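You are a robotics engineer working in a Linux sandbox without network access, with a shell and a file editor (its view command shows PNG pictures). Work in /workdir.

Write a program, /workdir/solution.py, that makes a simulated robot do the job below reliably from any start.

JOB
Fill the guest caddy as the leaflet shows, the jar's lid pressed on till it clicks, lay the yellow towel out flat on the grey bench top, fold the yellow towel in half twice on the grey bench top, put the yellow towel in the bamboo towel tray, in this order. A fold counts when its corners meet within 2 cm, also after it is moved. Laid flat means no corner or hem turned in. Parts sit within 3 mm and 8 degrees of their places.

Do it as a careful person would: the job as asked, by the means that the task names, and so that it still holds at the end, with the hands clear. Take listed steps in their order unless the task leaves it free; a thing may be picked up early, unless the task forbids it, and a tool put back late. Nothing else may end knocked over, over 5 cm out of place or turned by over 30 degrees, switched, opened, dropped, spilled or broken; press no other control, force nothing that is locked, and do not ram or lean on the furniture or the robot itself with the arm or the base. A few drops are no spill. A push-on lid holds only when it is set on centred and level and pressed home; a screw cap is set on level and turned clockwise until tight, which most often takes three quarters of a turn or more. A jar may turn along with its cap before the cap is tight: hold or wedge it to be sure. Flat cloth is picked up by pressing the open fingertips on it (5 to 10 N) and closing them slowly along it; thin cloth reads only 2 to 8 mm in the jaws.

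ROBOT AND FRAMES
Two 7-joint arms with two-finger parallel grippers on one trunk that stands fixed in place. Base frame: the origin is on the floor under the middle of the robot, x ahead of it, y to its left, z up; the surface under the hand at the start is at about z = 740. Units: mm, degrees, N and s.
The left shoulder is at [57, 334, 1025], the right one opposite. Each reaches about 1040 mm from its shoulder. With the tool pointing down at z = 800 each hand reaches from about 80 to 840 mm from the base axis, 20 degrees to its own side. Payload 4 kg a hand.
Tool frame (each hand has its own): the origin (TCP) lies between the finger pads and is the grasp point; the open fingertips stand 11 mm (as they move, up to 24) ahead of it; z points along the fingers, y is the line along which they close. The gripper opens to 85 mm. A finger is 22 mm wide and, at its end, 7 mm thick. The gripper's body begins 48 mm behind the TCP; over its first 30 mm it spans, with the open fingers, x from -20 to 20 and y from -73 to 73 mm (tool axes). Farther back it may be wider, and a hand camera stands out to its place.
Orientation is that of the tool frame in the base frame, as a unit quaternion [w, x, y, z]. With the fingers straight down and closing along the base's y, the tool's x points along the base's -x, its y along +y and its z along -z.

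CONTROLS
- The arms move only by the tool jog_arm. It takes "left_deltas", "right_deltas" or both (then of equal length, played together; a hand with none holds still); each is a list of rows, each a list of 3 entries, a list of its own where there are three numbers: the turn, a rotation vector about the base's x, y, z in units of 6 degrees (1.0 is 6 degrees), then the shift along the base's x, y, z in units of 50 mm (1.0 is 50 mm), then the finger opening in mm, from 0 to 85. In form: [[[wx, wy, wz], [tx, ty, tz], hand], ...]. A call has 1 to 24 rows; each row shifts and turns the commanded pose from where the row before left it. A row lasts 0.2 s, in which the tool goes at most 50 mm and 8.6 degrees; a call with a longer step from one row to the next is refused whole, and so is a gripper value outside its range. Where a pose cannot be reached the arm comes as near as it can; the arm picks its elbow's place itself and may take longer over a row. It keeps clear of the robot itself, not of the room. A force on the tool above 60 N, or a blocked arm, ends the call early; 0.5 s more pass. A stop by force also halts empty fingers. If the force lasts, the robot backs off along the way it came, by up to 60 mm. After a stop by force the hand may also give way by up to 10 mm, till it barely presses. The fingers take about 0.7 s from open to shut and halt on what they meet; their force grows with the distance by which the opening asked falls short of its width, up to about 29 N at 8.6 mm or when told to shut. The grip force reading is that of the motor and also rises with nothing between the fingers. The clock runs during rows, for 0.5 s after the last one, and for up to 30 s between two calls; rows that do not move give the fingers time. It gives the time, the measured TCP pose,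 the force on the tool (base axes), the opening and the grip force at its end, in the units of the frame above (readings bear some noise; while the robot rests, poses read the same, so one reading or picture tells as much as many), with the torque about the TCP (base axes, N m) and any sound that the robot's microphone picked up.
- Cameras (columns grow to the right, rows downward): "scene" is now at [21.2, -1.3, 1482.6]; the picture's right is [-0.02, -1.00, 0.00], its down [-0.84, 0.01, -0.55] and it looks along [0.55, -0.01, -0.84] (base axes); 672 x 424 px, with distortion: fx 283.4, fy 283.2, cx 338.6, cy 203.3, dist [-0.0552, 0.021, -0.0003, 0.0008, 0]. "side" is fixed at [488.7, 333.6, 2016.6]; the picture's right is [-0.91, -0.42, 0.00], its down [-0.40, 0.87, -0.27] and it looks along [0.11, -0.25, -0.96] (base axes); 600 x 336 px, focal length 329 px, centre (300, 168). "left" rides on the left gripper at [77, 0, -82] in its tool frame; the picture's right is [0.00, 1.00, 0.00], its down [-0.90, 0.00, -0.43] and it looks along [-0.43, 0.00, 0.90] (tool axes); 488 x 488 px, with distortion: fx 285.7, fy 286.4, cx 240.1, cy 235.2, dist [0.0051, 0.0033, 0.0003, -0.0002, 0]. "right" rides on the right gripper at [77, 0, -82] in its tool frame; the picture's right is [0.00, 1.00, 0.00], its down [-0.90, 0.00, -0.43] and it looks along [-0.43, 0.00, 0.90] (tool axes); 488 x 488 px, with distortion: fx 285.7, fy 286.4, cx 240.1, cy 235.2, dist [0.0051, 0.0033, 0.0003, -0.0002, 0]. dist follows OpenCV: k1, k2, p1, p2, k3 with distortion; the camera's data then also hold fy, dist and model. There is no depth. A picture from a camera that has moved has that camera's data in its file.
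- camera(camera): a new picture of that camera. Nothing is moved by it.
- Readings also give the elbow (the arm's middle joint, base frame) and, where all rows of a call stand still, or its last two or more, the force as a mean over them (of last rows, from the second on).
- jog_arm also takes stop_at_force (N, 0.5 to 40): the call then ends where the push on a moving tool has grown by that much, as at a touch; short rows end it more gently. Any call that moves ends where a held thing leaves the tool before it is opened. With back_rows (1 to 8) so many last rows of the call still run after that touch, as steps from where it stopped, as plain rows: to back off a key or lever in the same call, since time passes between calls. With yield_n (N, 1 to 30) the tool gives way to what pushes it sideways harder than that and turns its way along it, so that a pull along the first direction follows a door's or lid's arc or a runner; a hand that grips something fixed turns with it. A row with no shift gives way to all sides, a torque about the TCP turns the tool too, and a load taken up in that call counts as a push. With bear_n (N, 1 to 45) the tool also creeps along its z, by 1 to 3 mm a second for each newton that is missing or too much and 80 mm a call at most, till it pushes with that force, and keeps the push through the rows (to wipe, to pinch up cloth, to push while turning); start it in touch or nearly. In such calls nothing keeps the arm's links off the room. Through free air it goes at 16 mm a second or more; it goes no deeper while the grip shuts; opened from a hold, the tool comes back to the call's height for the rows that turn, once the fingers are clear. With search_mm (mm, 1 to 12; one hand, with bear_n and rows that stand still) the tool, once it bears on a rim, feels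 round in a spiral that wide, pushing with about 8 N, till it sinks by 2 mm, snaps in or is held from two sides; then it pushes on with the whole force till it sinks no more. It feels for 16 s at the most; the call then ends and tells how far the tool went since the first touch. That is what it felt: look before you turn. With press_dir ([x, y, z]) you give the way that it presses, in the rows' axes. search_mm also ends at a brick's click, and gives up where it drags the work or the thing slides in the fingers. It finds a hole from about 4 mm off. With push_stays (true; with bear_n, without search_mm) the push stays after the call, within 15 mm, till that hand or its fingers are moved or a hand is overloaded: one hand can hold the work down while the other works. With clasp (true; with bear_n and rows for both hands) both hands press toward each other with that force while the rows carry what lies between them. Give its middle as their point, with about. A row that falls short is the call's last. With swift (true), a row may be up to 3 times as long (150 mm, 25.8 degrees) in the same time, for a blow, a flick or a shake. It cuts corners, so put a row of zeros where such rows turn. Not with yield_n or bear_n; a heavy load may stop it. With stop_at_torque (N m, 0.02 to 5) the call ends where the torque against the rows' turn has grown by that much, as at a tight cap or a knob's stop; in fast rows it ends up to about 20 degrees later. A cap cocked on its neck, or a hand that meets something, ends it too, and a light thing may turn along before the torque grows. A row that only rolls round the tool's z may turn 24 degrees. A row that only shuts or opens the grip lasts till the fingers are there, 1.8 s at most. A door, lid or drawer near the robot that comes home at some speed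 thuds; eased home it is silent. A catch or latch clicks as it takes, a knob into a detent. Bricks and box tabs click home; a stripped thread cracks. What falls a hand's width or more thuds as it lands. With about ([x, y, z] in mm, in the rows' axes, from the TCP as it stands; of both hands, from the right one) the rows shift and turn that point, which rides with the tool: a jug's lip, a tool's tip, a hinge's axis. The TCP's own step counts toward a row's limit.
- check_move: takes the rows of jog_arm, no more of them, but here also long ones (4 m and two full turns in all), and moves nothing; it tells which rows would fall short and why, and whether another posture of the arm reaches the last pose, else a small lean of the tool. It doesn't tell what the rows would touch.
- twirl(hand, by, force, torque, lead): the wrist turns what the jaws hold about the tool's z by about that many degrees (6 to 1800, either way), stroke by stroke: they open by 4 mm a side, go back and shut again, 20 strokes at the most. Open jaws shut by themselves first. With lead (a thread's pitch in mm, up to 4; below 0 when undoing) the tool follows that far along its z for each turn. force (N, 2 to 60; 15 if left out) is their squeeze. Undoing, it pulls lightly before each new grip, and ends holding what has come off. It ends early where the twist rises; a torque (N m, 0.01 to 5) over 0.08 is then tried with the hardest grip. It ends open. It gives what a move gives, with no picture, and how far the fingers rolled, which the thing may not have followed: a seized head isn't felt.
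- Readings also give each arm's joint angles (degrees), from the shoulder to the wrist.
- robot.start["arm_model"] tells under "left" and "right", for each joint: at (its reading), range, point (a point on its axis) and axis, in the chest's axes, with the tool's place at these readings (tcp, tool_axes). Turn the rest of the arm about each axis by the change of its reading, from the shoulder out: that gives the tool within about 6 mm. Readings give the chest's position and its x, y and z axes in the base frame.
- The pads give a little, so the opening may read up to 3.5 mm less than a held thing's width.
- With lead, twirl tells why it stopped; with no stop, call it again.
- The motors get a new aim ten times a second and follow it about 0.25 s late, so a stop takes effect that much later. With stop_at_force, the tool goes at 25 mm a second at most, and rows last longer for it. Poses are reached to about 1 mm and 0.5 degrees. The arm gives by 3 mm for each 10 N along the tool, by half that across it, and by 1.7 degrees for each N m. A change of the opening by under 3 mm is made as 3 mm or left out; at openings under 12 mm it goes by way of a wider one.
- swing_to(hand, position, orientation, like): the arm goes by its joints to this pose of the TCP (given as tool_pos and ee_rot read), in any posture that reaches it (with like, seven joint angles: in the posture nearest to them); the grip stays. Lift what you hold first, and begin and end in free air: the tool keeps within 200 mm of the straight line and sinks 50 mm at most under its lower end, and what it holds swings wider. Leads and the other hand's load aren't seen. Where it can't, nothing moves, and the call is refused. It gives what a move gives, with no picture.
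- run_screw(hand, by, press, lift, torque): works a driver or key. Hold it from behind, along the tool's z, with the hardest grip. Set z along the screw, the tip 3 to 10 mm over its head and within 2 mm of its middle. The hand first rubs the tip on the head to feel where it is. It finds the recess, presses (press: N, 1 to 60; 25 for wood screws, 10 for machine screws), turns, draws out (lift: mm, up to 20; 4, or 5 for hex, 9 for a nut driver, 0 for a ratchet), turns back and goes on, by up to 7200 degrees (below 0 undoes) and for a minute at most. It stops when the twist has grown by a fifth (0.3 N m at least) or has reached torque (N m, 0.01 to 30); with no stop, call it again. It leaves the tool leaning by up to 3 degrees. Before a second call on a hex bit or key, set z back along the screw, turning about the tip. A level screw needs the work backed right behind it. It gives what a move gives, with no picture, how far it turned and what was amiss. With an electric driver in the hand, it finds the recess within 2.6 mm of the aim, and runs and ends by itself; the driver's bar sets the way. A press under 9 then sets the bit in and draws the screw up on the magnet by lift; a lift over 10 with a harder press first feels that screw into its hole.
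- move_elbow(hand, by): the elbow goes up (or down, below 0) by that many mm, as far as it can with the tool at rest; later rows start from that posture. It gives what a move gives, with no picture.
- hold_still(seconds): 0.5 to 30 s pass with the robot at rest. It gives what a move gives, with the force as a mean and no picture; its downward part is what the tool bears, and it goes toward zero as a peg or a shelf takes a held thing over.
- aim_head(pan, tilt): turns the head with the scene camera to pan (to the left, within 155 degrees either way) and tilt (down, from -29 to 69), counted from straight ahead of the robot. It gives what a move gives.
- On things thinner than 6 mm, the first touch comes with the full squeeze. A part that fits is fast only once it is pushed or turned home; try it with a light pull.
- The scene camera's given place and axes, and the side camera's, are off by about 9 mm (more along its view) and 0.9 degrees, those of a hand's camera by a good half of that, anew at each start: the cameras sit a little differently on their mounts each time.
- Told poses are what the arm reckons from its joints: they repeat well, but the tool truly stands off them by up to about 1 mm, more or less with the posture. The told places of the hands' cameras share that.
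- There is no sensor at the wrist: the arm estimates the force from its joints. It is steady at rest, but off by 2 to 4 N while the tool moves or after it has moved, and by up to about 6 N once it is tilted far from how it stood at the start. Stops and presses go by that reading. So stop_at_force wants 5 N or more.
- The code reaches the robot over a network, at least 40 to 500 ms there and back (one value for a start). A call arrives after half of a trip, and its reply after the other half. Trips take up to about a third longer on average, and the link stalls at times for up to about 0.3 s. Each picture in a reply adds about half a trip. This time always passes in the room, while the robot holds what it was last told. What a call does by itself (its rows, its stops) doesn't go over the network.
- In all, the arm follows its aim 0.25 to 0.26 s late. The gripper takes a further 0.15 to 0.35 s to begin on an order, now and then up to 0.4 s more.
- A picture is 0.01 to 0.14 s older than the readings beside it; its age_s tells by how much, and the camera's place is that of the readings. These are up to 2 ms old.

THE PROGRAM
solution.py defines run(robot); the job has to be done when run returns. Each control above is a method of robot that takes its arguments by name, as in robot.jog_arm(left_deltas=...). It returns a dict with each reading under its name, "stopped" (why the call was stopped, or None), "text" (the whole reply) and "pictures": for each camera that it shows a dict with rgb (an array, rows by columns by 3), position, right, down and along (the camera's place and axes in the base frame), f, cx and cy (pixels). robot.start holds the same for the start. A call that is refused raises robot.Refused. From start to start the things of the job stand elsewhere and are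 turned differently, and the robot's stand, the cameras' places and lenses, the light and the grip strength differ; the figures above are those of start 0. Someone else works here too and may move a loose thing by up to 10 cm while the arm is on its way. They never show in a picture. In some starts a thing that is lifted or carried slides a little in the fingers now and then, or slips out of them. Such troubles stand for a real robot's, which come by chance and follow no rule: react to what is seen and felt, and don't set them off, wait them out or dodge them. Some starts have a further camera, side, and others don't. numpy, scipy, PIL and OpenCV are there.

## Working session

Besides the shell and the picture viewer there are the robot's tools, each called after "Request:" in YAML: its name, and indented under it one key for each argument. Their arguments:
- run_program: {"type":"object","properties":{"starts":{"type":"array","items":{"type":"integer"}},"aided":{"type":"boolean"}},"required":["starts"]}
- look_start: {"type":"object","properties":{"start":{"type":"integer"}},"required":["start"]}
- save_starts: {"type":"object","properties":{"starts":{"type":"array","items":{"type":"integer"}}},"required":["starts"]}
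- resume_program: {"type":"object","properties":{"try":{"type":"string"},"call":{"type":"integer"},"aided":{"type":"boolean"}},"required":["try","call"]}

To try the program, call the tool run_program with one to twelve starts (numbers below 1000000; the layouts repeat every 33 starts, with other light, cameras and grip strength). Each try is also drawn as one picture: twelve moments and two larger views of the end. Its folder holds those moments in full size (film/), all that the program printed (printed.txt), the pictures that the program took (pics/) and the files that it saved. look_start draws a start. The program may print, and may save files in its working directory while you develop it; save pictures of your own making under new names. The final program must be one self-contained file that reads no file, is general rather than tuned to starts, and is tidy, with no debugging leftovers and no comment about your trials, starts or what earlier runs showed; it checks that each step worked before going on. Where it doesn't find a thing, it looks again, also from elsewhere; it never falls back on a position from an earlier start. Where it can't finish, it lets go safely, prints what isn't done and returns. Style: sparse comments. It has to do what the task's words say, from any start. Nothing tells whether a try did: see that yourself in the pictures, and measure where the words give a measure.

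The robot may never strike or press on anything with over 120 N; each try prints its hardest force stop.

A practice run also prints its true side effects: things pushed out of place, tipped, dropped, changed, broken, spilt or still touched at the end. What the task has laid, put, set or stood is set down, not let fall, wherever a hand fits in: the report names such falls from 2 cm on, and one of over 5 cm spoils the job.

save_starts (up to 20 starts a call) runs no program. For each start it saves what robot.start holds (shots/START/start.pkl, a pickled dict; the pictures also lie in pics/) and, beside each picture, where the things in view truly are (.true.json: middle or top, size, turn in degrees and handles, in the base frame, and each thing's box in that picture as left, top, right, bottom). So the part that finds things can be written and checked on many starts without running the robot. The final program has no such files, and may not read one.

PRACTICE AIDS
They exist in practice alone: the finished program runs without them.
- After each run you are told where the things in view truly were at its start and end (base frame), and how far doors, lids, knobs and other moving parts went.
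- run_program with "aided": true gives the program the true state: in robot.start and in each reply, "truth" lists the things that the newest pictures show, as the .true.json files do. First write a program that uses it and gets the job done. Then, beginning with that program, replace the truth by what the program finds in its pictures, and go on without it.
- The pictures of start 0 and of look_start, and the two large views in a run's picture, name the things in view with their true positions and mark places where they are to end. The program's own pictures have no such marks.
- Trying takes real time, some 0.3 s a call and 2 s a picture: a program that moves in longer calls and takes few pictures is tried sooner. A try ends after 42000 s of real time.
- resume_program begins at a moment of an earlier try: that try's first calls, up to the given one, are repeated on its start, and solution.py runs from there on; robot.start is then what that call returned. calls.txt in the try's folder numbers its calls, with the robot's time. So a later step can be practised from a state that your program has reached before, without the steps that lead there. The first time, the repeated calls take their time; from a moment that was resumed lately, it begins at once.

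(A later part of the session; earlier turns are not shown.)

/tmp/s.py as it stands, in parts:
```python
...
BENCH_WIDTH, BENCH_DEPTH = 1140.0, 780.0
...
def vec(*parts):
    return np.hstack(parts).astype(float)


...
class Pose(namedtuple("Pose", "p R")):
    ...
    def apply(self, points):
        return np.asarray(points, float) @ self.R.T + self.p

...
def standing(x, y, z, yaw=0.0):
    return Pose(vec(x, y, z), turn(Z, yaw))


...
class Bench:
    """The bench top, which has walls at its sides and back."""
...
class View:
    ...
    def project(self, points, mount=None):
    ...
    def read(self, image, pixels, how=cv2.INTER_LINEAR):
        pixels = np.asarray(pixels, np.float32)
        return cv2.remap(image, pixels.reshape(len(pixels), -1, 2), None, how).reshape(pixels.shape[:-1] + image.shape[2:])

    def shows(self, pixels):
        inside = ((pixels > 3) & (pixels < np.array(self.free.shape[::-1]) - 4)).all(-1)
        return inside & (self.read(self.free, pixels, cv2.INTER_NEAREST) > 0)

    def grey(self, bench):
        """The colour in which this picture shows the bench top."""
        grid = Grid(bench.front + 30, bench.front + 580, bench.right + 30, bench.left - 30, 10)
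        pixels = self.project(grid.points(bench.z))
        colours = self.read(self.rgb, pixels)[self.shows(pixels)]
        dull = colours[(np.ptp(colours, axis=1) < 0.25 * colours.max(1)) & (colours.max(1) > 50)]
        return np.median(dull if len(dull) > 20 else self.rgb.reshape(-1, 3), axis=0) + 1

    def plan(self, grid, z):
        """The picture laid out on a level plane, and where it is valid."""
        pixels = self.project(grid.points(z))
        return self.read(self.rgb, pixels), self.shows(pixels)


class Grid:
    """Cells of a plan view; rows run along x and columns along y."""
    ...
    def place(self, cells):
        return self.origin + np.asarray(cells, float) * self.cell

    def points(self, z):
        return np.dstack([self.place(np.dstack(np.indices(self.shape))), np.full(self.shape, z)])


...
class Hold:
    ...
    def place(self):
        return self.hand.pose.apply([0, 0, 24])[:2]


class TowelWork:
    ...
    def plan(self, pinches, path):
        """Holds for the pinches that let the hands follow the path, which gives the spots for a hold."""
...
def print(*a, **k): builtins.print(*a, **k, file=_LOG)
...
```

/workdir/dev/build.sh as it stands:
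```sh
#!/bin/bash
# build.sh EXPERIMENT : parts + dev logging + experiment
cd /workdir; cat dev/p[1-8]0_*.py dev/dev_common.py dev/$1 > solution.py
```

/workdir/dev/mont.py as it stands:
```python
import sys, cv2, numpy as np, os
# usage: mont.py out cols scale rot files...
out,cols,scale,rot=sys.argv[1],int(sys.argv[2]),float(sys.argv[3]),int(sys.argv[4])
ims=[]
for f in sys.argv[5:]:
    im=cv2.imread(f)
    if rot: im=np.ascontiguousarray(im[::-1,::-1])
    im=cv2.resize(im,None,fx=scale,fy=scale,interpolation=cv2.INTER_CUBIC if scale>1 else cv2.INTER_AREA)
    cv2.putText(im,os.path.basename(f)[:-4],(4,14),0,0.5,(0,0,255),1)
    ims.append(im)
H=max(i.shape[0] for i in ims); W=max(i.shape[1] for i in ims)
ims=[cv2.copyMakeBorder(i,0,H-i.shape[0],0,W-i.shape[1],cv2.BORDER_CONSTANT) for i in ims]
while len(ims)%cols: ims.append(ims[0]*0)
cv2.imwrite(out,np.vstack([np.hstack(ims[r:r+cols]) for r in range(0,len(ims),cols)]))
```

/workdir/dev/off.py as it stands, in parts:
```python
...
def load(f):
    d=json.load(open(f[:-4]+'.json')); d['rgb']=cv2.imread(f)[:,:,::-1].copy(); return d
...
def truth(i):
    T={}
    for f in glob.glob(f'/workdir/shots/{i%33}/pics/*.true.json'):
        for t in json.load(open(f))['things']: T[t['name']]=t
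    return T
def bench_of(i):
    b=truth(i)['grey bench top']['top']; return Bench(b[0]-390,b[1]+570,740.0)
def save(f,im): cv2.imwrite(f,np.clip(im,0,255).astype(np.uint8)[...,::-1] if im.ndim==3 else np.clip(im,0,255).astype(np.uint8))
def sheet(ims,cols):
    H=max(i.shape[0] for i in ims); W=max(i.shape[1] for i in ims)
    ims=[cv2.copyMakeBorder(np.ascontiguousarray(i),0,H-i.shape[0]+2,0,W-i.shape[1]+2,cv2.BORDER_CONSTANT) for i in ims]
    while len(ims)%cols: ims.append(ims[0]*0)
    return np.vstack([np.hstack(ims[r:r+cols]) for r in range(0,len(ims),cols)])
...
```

View /workdir/v/a.png

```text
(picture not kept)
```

```bash
cd /workdir; python3 dev/mont.py v/b.png 4 0.6 0 $(for i in 1 2 3 4 5 6 7 8 9 16 20 30; do echo shots/$i/pics/000_scene.png; done)
```

```text
(no output)
```

View /workdir/v/b.png

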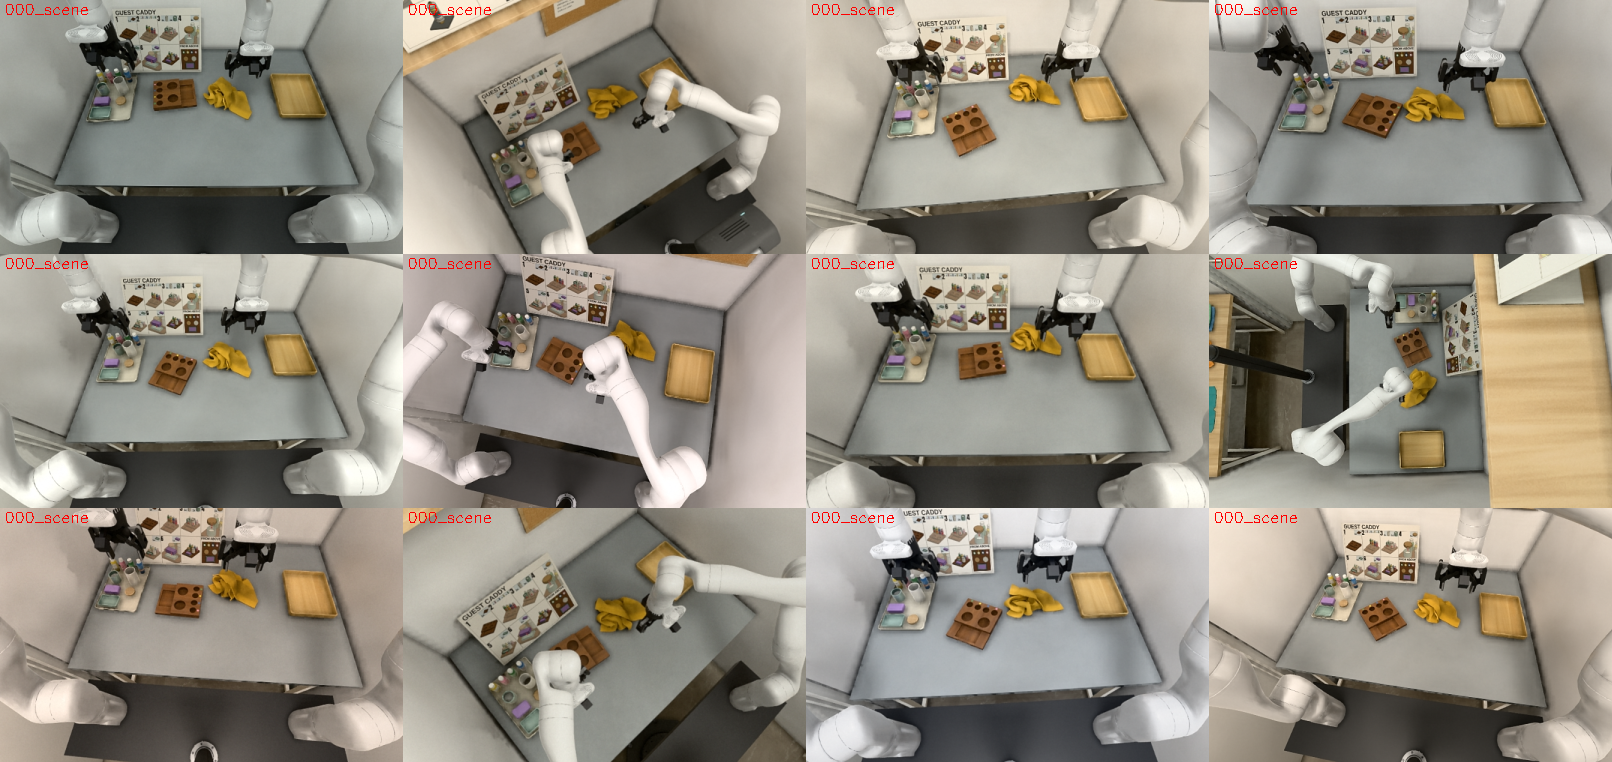

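```bash
cd /workdir; cat > dev/p25_bench.py <<'E'


def find_bench(views, z=740.0, near=None):
    """The bench, from the shadow lines at the foot of its side walls and the drop at its front edge."""
    cell, width = 3, int(BENCH_WIDTH / 3)
    grid = Grid(30, 900, -900, 900, cell)
    lines, drops = np.zeros((2, *grid.shape))
    for view in views:
        rgb, valid = view.plan(grid, z)
        light = cv2.GaussianBlur(np.log(rgb.mean(2) + 10), (0, 0), 1)
        valid = cv2.erode(valid.astype(np.uint8), np.ones((15, 15)))
        lines += valid * np.clip(np.minimum(np.roll(light, 7, 1), np.roll(light, -7, 1)) - light, -0.1, 0.2)
        drops += valid * np.clip(np.roll(light, -2, 0) - np.roll(light, 2, 0), -0.4, 0.4)
    lines = np.cumsum(cv2.GaussianBlur(lines, (0, 0), 1.5), 0)
    drops = np.cumsum(cv2.GaussianBlur(drops, (0, 0), 1.5), 1)
    lines = lines[160:] - lines[:-160]
    score = 3 * (lines[:, width:] + lines[:, :-width]) + (drops[:, width:] - drops[:, :-width])[:-160]
    if near:
        places = grid.points(z)[:-160, width:]
        score[np.abs(places - [near.front, near.left, z]).max(2) > 40] = -np.inf
    front, right = grid.place(np.unravel_index(score.argmax(), score.shape))
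    return Bench(front, right + BENCH_WIDTH, z)
E
cat > dev/t8.py <<'E'
from off import *
for i in range(33):
    b=bench_of(i); out=[]
    S=pickle.load(open(f'/workdir/shots/{i}/start.pkl','rb'))
    for names in (['scene'],['side'],['scene','side','left','right']):
        vs=[view(f'/workdir/shots/{i}/pics/000_{n}.png') for n in names if n in S['pictures']]
        if vs: f=find_bench(vs); out.append((int(f.front-b.front),int(f.left-b.left)))
        else: out.append(None)
    print(i,out)
E
cd dev; time python3 t8.py
```

```text
Traceback (most recent call last):
  File "/workdir/dev/t8.py", line 7, in <module>
    if vs: f=find_bench(vs); out.append((int(f.front-b.front),int(f.left-b.left)))
             ^^^^^^^^^^
NameError: name 'find_bench' is not defined

real	0m0.995s
user	0m0.937s
sys	0m0.112s
```

```bash
cd /workdir; sed -i 's/p\[1-8\]0_/p[1-8][0-9]_/' dev/off.py dev/build.sh; cd dev; time python3 t8.py
```

```text
0 [(-21, -17), (-6, 226), (-15, -23)]
1 [(6, 13), (-21, 1), (-33, 16)]
2 [(-18, 43), (-21, -29), (-18, 10)]
3 [(-27, 15), (-9, -15), (-27, 15)]
4 [(-12, -5), (0, 4), (-12, 7)]
5 [(-27, 10), (-3, -20), (-24, -23)]
6 [(0, -32), (-9, 16), (-3, 16)]
7 [(-3, 31), (-3, -14), (-3, 25)]
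8 [(-24, -11), (-21, 19), (-21, -8)]
9 [(-18, -35), (-6, -17), (-15, 16)]
10 [(-6, -11), (-12, 4), (-9, -8)]
11 [(-15, 22), (-6, -32), (-12, 16)]
12 [(-15, 18), (-6, -3), (-9, -237)]
13 [(-3, 34), (-12, -23), (-6, 7)]
14 [(-21, 28), (-12, -14), (-15, -8)]
15 [(-6, -20), (-18, -17), (-12, -17)]
16 [(4, -4), (-11, 20), (-8, -7)]
17 [(-12, -25), (-21, -1), (-15, 8)]
18 [(-27, -53), (-15, 1), (-27, 217)]
19 [(-27, 16), None, (-27, 10)]
20 [(6, 16), (3, -8), (6, 16)]
21 [(-9, 37), (-12, -29), (-9, -26)]
22 [(-24, 28), (-21, -8), (-24, 22)]
23 [(-18, -17), (-12, -26), (-18, 16)]
24 [(-6, 11), (-21, -10), (-18, 14)]
25 [(-21, -28), (-18, -19), (-21, -25)]
26 [(-15, 19), (-18, -11), (-15, 25)]
27 [(9, 18), (-6, -12), (-6, 18)]
28 [(3, 39), (-12, 27), (-3, -6)]
29 [(-21, -40), (-18, -16), (-21, -40)]
30 [(-3, -6), (-30, -33), (-6, 3)]
31 [(-9, 3), (0, -12), (-6, -9)]
32 [(-27, -33), (-21, -15), (-21, 24)]
real	0m12.611s
user	0m11.133s
sys	0m2.007s
```

```bash
cd /workdir; cat > dev/p25_bench.py <<'E'


def find_bench(views, slack, near=None, z=740.0):
    """The bench, from the shadow lines at the foot of its side walls and the drop at its front edge."""
    grid = Grid(30, 900, -900, 900, 3)
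    depth, width = 160, int(BENCH_WIDTH / 3)
    score = 0
    for view in views:
        rgb, valid = view.plan(grid, z)
        light = cv2.GaussianBlur(np.log(rgb.mean(2) + 10), (0, 0), 1.2)
        valid = cv2.erode(valid.astype(np.uint8), np.ones((15, 15)))
        lines = np.clip(np.minimum(np.roll(light, 7, 1), np.roll(light, -7, 1)) - light, 0, 0.2)
        drops = np.clip(np.roll(light, -2, 0) - np.roll(light, 2, 0), -0.4, 0.4)
        lines = np.cumsum(valid * lines, 0)
        drops = np.cumsum(valid * drops, 1)
        lines = gaussian_filter1d(maximum_filter1d(lines[depth:] - lines[:-depth], slack // 3 + 1, 1), slack / 6 + 1, 1)
        drops = gaussian_filter1d((drops[:, width:] - drops[:, :-width])[:-depth], slack / 12 + 0.5, 0)
        score = score + 3 * (lines[:, width:] + lines[:, :-width]) + drops
    if near:
        score[np.abs(grid.points(z)[:-depth, width:] - [near.front, near.left, z]).max(2) > 60] = -np.inf
    front, right = grid.place(np.unravel_index(score.argmax(), score.shape))
    return Bench(front, right + BENCH_WIDTH, z)
E
cd dev; sed -i 's/find_bench(vs)/find_bench(vs,45)/' t8.py; time python3 t8.py
```

```text
0 [(-18, -14), (-9, -8), (-15, -11)]
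1 [(6, -5), (-24, 10), (-21, 4)]
2 [(-18, 46), (-21, -11), (-21, 16)]
3 [(-27, 18), (-9, -6), (-21, 9)]
4 [(-12, 4), (-3, 19), (-6, 10)]
5 [(-27, -5), (-3, -8), (-12, -2)]
6 [(3, -20), (-12, 1), (-3, -5)]
7 [(0, 13), (-6, 1), (-3, 7)]
8 [(-27, 1), (-21, 10), (-24, 4)]
9 [(-18, -2), (-9, -5), (-15, 1)]
10 [(-6, -8), (-15, -8), (-9, -8)]
11 [(-12, 7), (-6, -20), (-9, 1)]
12 [(-12, 3), (-6, 6), (-9, 3)]
13 [(-3, 19), (-12, -17), (-6, 7)]
14 [(-21, 16), (-12, -5), (-15, 4)]
15 [(-6, -11), (-18, -5), (-12, -8)]
16 [(4, 5), (-8, 5), (-5, 5)]
17 [(-9, -10), (-24, -13), (-15, -7)]
18 [(-27, -41), (-18, -14), (-24, -20)]
19 [(-27, 31), None, (-27, 22)]
20 [(6, 1), (3, 1), (6, 1)]
21 [(210, 25), (-12, -26), (-9, -11)]
22 [(-24, 13), (-24, 4), (-24, 7)]
23 [(-18, -14), (-12, -5), (-15, -5)]
24 [(-9, -1), (210, -4), (-12, 2)]
25 [(-21, -13), (150, -4), (-21, -7)]
26 [(210, 7), (-21, 10), (-18, 13)]
27 [(6, 12), (-6, -3), (0, 9)]
28 [(3, 21), (-15, 12), (-6, 15)]
29 [(-24, -52), (-18, -10), (-21, -31)]
30 [(-3, -3), (-33, -12), (-9, -3)]
31 [(-9, 3), (0, -6), (-3, 0)]
32 [(-27, 0), (-21, -9), (-21, -3)]
real	0m12.749s
user	0m11.844s
sys	0m1.646s
```

```bash
cd /workdir; cat > dev/p25_bench.py <<'E'


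def find_bench(views, slack, near=None, z=740.0):
    """The bench, from the shadow lines at the foot of its side walls and the drop at its front edge."""
    grid = Grid(30, 900, -900, 900, 3)
    depth, width = 160, int(BENCH_WIDTH / 3)
    sides = fronts = 0
    for view in views:
        rgb, valid = view.plan(grid, z)
        light = cv2.GaussianBlur(np.log(rgb.mean(2) + 10), (0, 0), 1.2)
        valid = cv2.erode(valid.astype(np.uint8), np.ones((15, 15)))
        lines = np.cumsum(valid * np.clip(np.minimum(np.roll(light, 7, 1), np.roll(light, -7, 1)) - light, 0, 0.2), 0)
        drops = np.cumsum(valid * np.clip(np.roll(light, -2, 0) - np.roll(light, 2, 0), -0.4, 0.4), 1)
        lines = gaussian_filter1d(maximum_filter1d(lines[depth:] - lines[:-depth], slack // 3 + 1, 1), slack / 6 + 1, 1)
        sides += lines[:, width:] + lines[:, :-width]
        fronts += gaussian_filter1d((drops[:, width:] - drops[:, :-width])[:-depth], slack / 12 + 0.5, 0)
    if near:
        fronts[np.abs(grid.points(z)[:-depth, width:] - [near.front, near.left, z]).max(2) > 70] = -np.inf
    column = (3 * sides + fronts).max(0).argmax()
    front, right = grid.place([fronts[:, column].argmax(), column])
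    return Bench(front, right + BENCH_WIDTH, z)
E
cd dev; python3 t8.py | awk '{printf "%s | ", $0} NR%3==0{print ""}'
```

```text
0 [(-18, -14), (-9, -8), (-15, -11)] | 1 [(6, -5), (-24, 10), (-24, 4)] | 2 [(-18, 46), (-24, -11), (-21, 16)] | 
3 [(-27, 18), (-9, -6), (-24, 9)] | 4 [(-12, 4), (-3, 19), (-9, 10)] | 5 [(-27, -5), (-6, -8), (-15, -2)] | 
6 [(3, -20), (-12, 1), (-6, -5)] | 7 [(0, 13), (-9, 1), (-3, 7)] | 8 [(-27, 1), (-21, 10), (-24, 4)] | 
9 [(-18, -2), (-9, -5), (-15, 1)] | 10 [(-6, -8), (-15, -8), (-12, -8)] | 11 [(-12, 7), (-6, -20), (-9, 1)] | 
12 [(-12, 3), (-9, 6), (-9, 3)] | 13 [(-3, 19), (-12, -17), (-6, 7)] | 14 [(-21, 16), (-15, -5), (-18, 4)] | 
15 [(-6, -11), (-21, -5), (-12, -8)] | 16 [(4, 5), (-11, 5), (-5, 5)] | 17 [(-9, -10), (-24, -13), (-15, -7)] | 
18 [(-27, -41), (-21, -14), (-24, -20)] | 19 [(-27, 31), None, (-27, 22)] | 20 [(6, 1), (0, 1), (3, 1)] | 
21 [(-6, 25), (-12, -26), (-9, -11)] | 22 [(-24, 13), (-27, 4), (-24, 7)] | 23 [(-21, -14), (-15, -5), (-15, -5)] | 
24 [(-9, -1), (-21, -4), (-15, 2)] | 25 [(-21, -13), (-21, -4), (-21, -7)] | 26 [(-15, 7), (-21, 10), (-18, 13)] | 
27 [(6, 12), (-6, -3), (0, 9)] | 28 [(3, 21), (-15, 12), (-6, 15)] | 29 [(-24, -52), (-18, -10), (-21, -31)] | 
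30 [(-3, -3), (-36, -12), (-12, -3)] | 31 [(-9, 3), (0, -6), (-3, 0)] | 32 [(-27, 0), (-21, -9), (-24, -3)] | 
```

```bash
cd /workdir; cat > dev/t9.py <<'E'
from off import *
N={'green':'green shampoo bottle','yellow':'yellow conditioner bottle','blue':'blue shower gel bottle','pink':'pink body milk bottle','jar':'cotton pad jar','tumbler':'white tumbler','dish':'guest soap dish','soap':'lavender soap bar','lid':'wooden jar lid','caddy':'walnut guest caddy','bamboo':'bamboo towel tray','towel':'yellow towel','cream':'cream toiletries tray'}
R={k:[] for k in N}; dots=[]
for i in range(33):
    T=truth(i); b=bench_of(i)
    for cam in ('left','right','scene'):
        v=view(f'/workdir/shots/{i}/pics/000_{cam}.png'); g=v.grey(b)
        for k,n in N.items():
            t=T[n]; p=vec(t.get('centre',t.get('top')))
            if 'bottle' in n: p[2]=795
            if k=='cream': p=p+[-100,-50,0]
            if k=='jar': p[2]=760
            px=v.project(p[None,None]+np.random.randn(30,1,3)*2)
            if v.shows(px).all() and cam!='scene':
                c=np.median(v.read(v.rgb,px)[:,0],0)/g
                h=cv2.cvtColor(c[None,None].astype(np.float32),cv2.COLOR_RGB2HSV)[0,0]; R[k].append(h)
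for k,h in R.items():
    h=np.array(h)
    if len(h): print(k,len(h),*[np.percentile(h[:,j],[5,25,50,75,95]).round(2) for j in range(3)])
# the caddy's dots in every layout
ims=[]
for i in range(33):
    t=truth(i)['walnut guest caddy']; P=standing(*t['centre'][:2],766,t['yaw']); best=None
    for f in glob.glob(f'/workdir/shots/{i}/pics/000_*.png'):
        v=view(f); u,w=np.meshgrid(np.arange(-100,100,1.),np.arange(125,45,-1.)); px=v.project(P.apply(np.dstack([u,w,0*u])))
        s=v.shows(px).mean()**4*np.ptp(px.reshape(-1,2),axis=0).max()
        if best is None or s>best[0]: best=s,v.read(v.rgb,px)
    ims.append(best[1])
save('/workdir/v/a.png',sheet(ims,6))
E
cd dev; python3 t9.py
```

```text
Traceback (most recent call last):
  File "/workdir/dev/t9.py", line 9, in <module>
    t=T[n]; p=vec(t.get('centre',t.get('top')))
      ~^^^
KeyError: 'cream toiletries tray'
```

View /workdir/v/a.png

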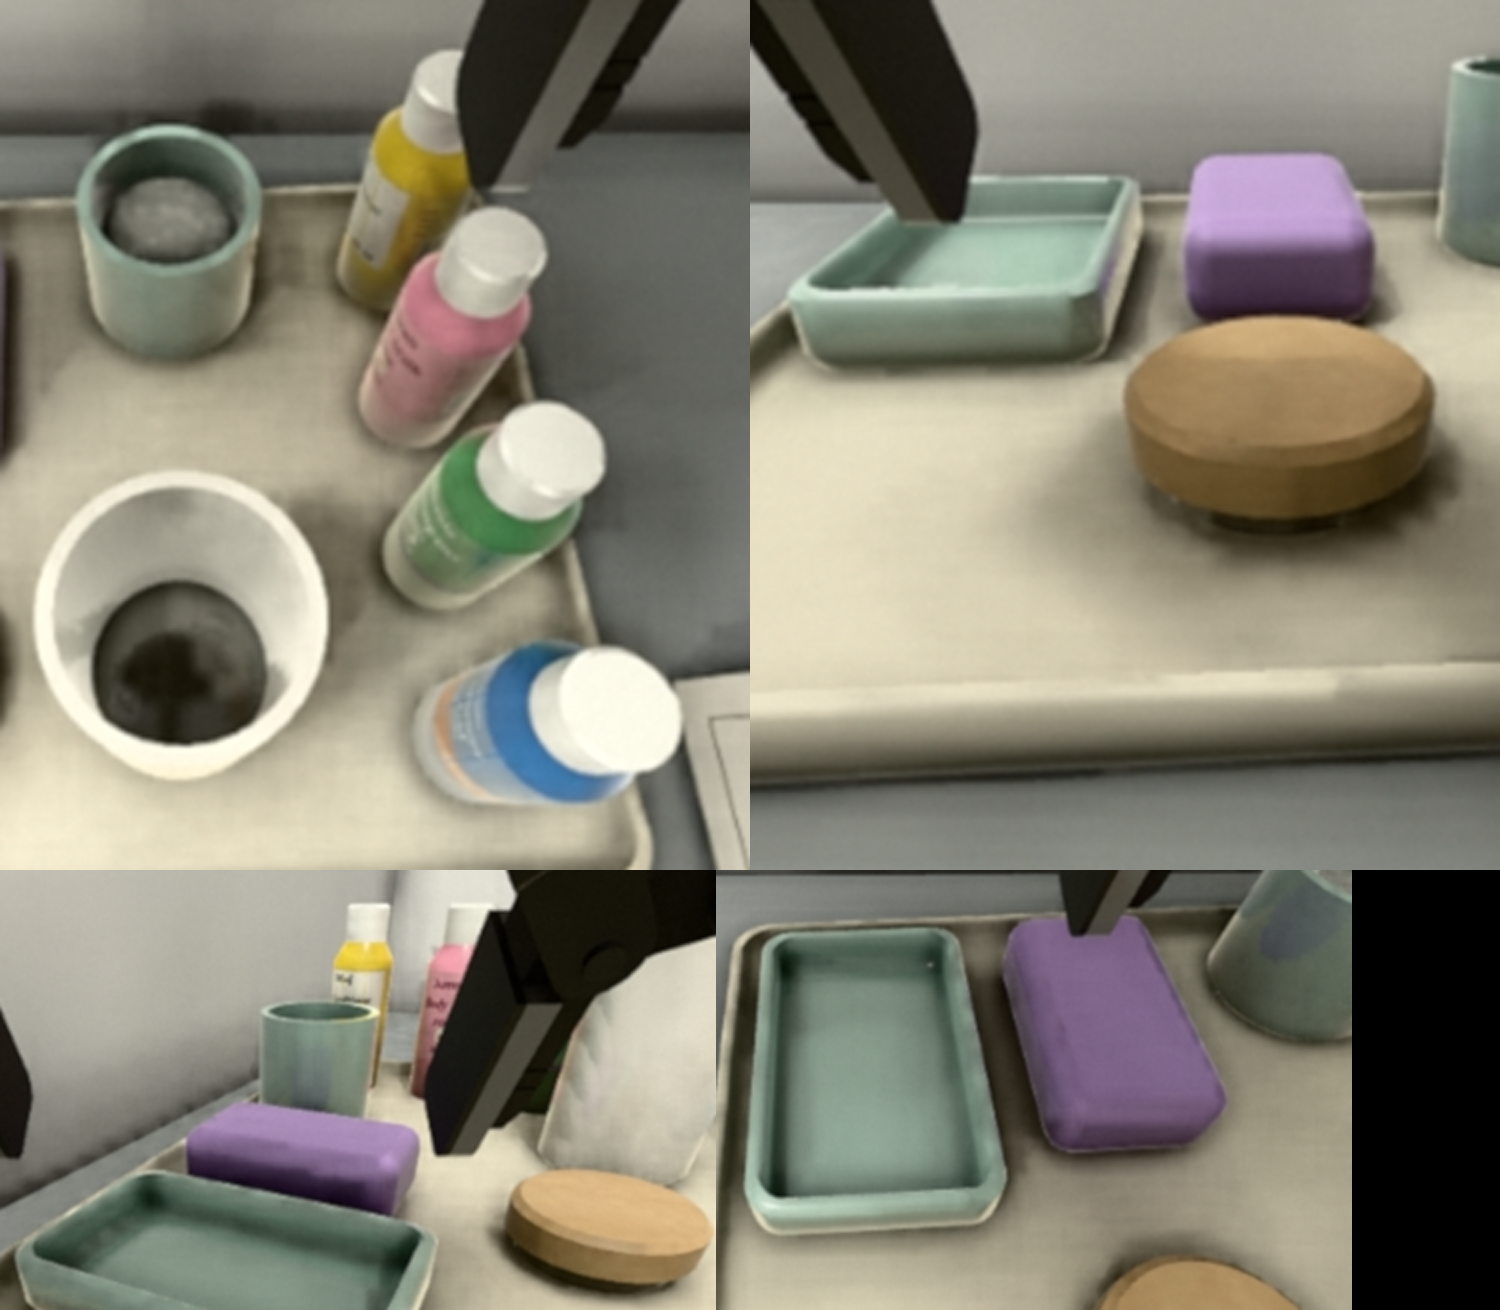

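```bash
cd /workdir/dev; sed -i 's/            t=T\[n\]; p=/            if n not in T: continue\n            t=T[n]; p=/' t9.py; python3 t9.py
```

```text
green 17 [ 80.48 106.99 115.41 121.83 125.04] [0.08 0.3  0.39 0.42 0.48] [0.5  0.55 0.61 0.69 1.08]
blue 32 [111.37 208.91 210.14 211.06 216.12] [0.02 0.5  0.62 0.65 0.7 ] [0.62 0.66 0.74 0.91 1.1 ]
pink 10 [347.82 348.33 349.04 352.26 353.46] [0.27 0.34 0.36 0.38 0.39] [0.86 0.95 0.97 1.03 1.07]
jar 20 [ 82.62 117.58 147.94 167.04 172.86] [0.04 0.08 0.09 0.09 0.11] [0.63 0.72 0.79 0.82 0.91]
tumbler 29 [26.02 28.65 31.22 32.57 35.85] [0.08 0.1  0.11 0.12 0.14] [0.81 1.07 1.13 1.19 1.23]
dish 33 [149.65 153.22 155.79 157.14 159.92] [0.11 0.11 0.11 0.12 0.12] [1.02 1.06 1.11 1.17 1.27]
soap 33 [273.14 274.69 275.43 276.32 277.48] [0.28 0.29 0.29 0.3  0.31] [1.08 1.14 1.18 1.24 1.36]
lid 33 [31.67 32.18 32.38 32.68 33.95] [0.38 0.39 0.4  0.41 0.43] [1.08 1.13 1.17 1.23 1.27]
caddy 61 [25.06 25.81 26.57 27.2  28.19] [0.54 0.57 0.59 0.62 0.67] [0.78 0.85 0.89 0.92 0.99]
bamboo 26 [35.49 35.73 35.94 36.21 37.31] [0.43 0.47 0.47 0.48 0.5 ] [1.17 1.26 1.34 1.36 1.39]
towel 41 [39.14 40.13 40.61 41.13 41.45] [0.72 0.78 0.82 0.85 0.99] [0.51 0.86 1.18 1.21 1.36]
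cream 32 [31.6  33.36 34.25 35.03 37.64] [0.12 0.13 0.13 0.14 0.14] [1.29 1.35 1.38 1.41 1.46]
```

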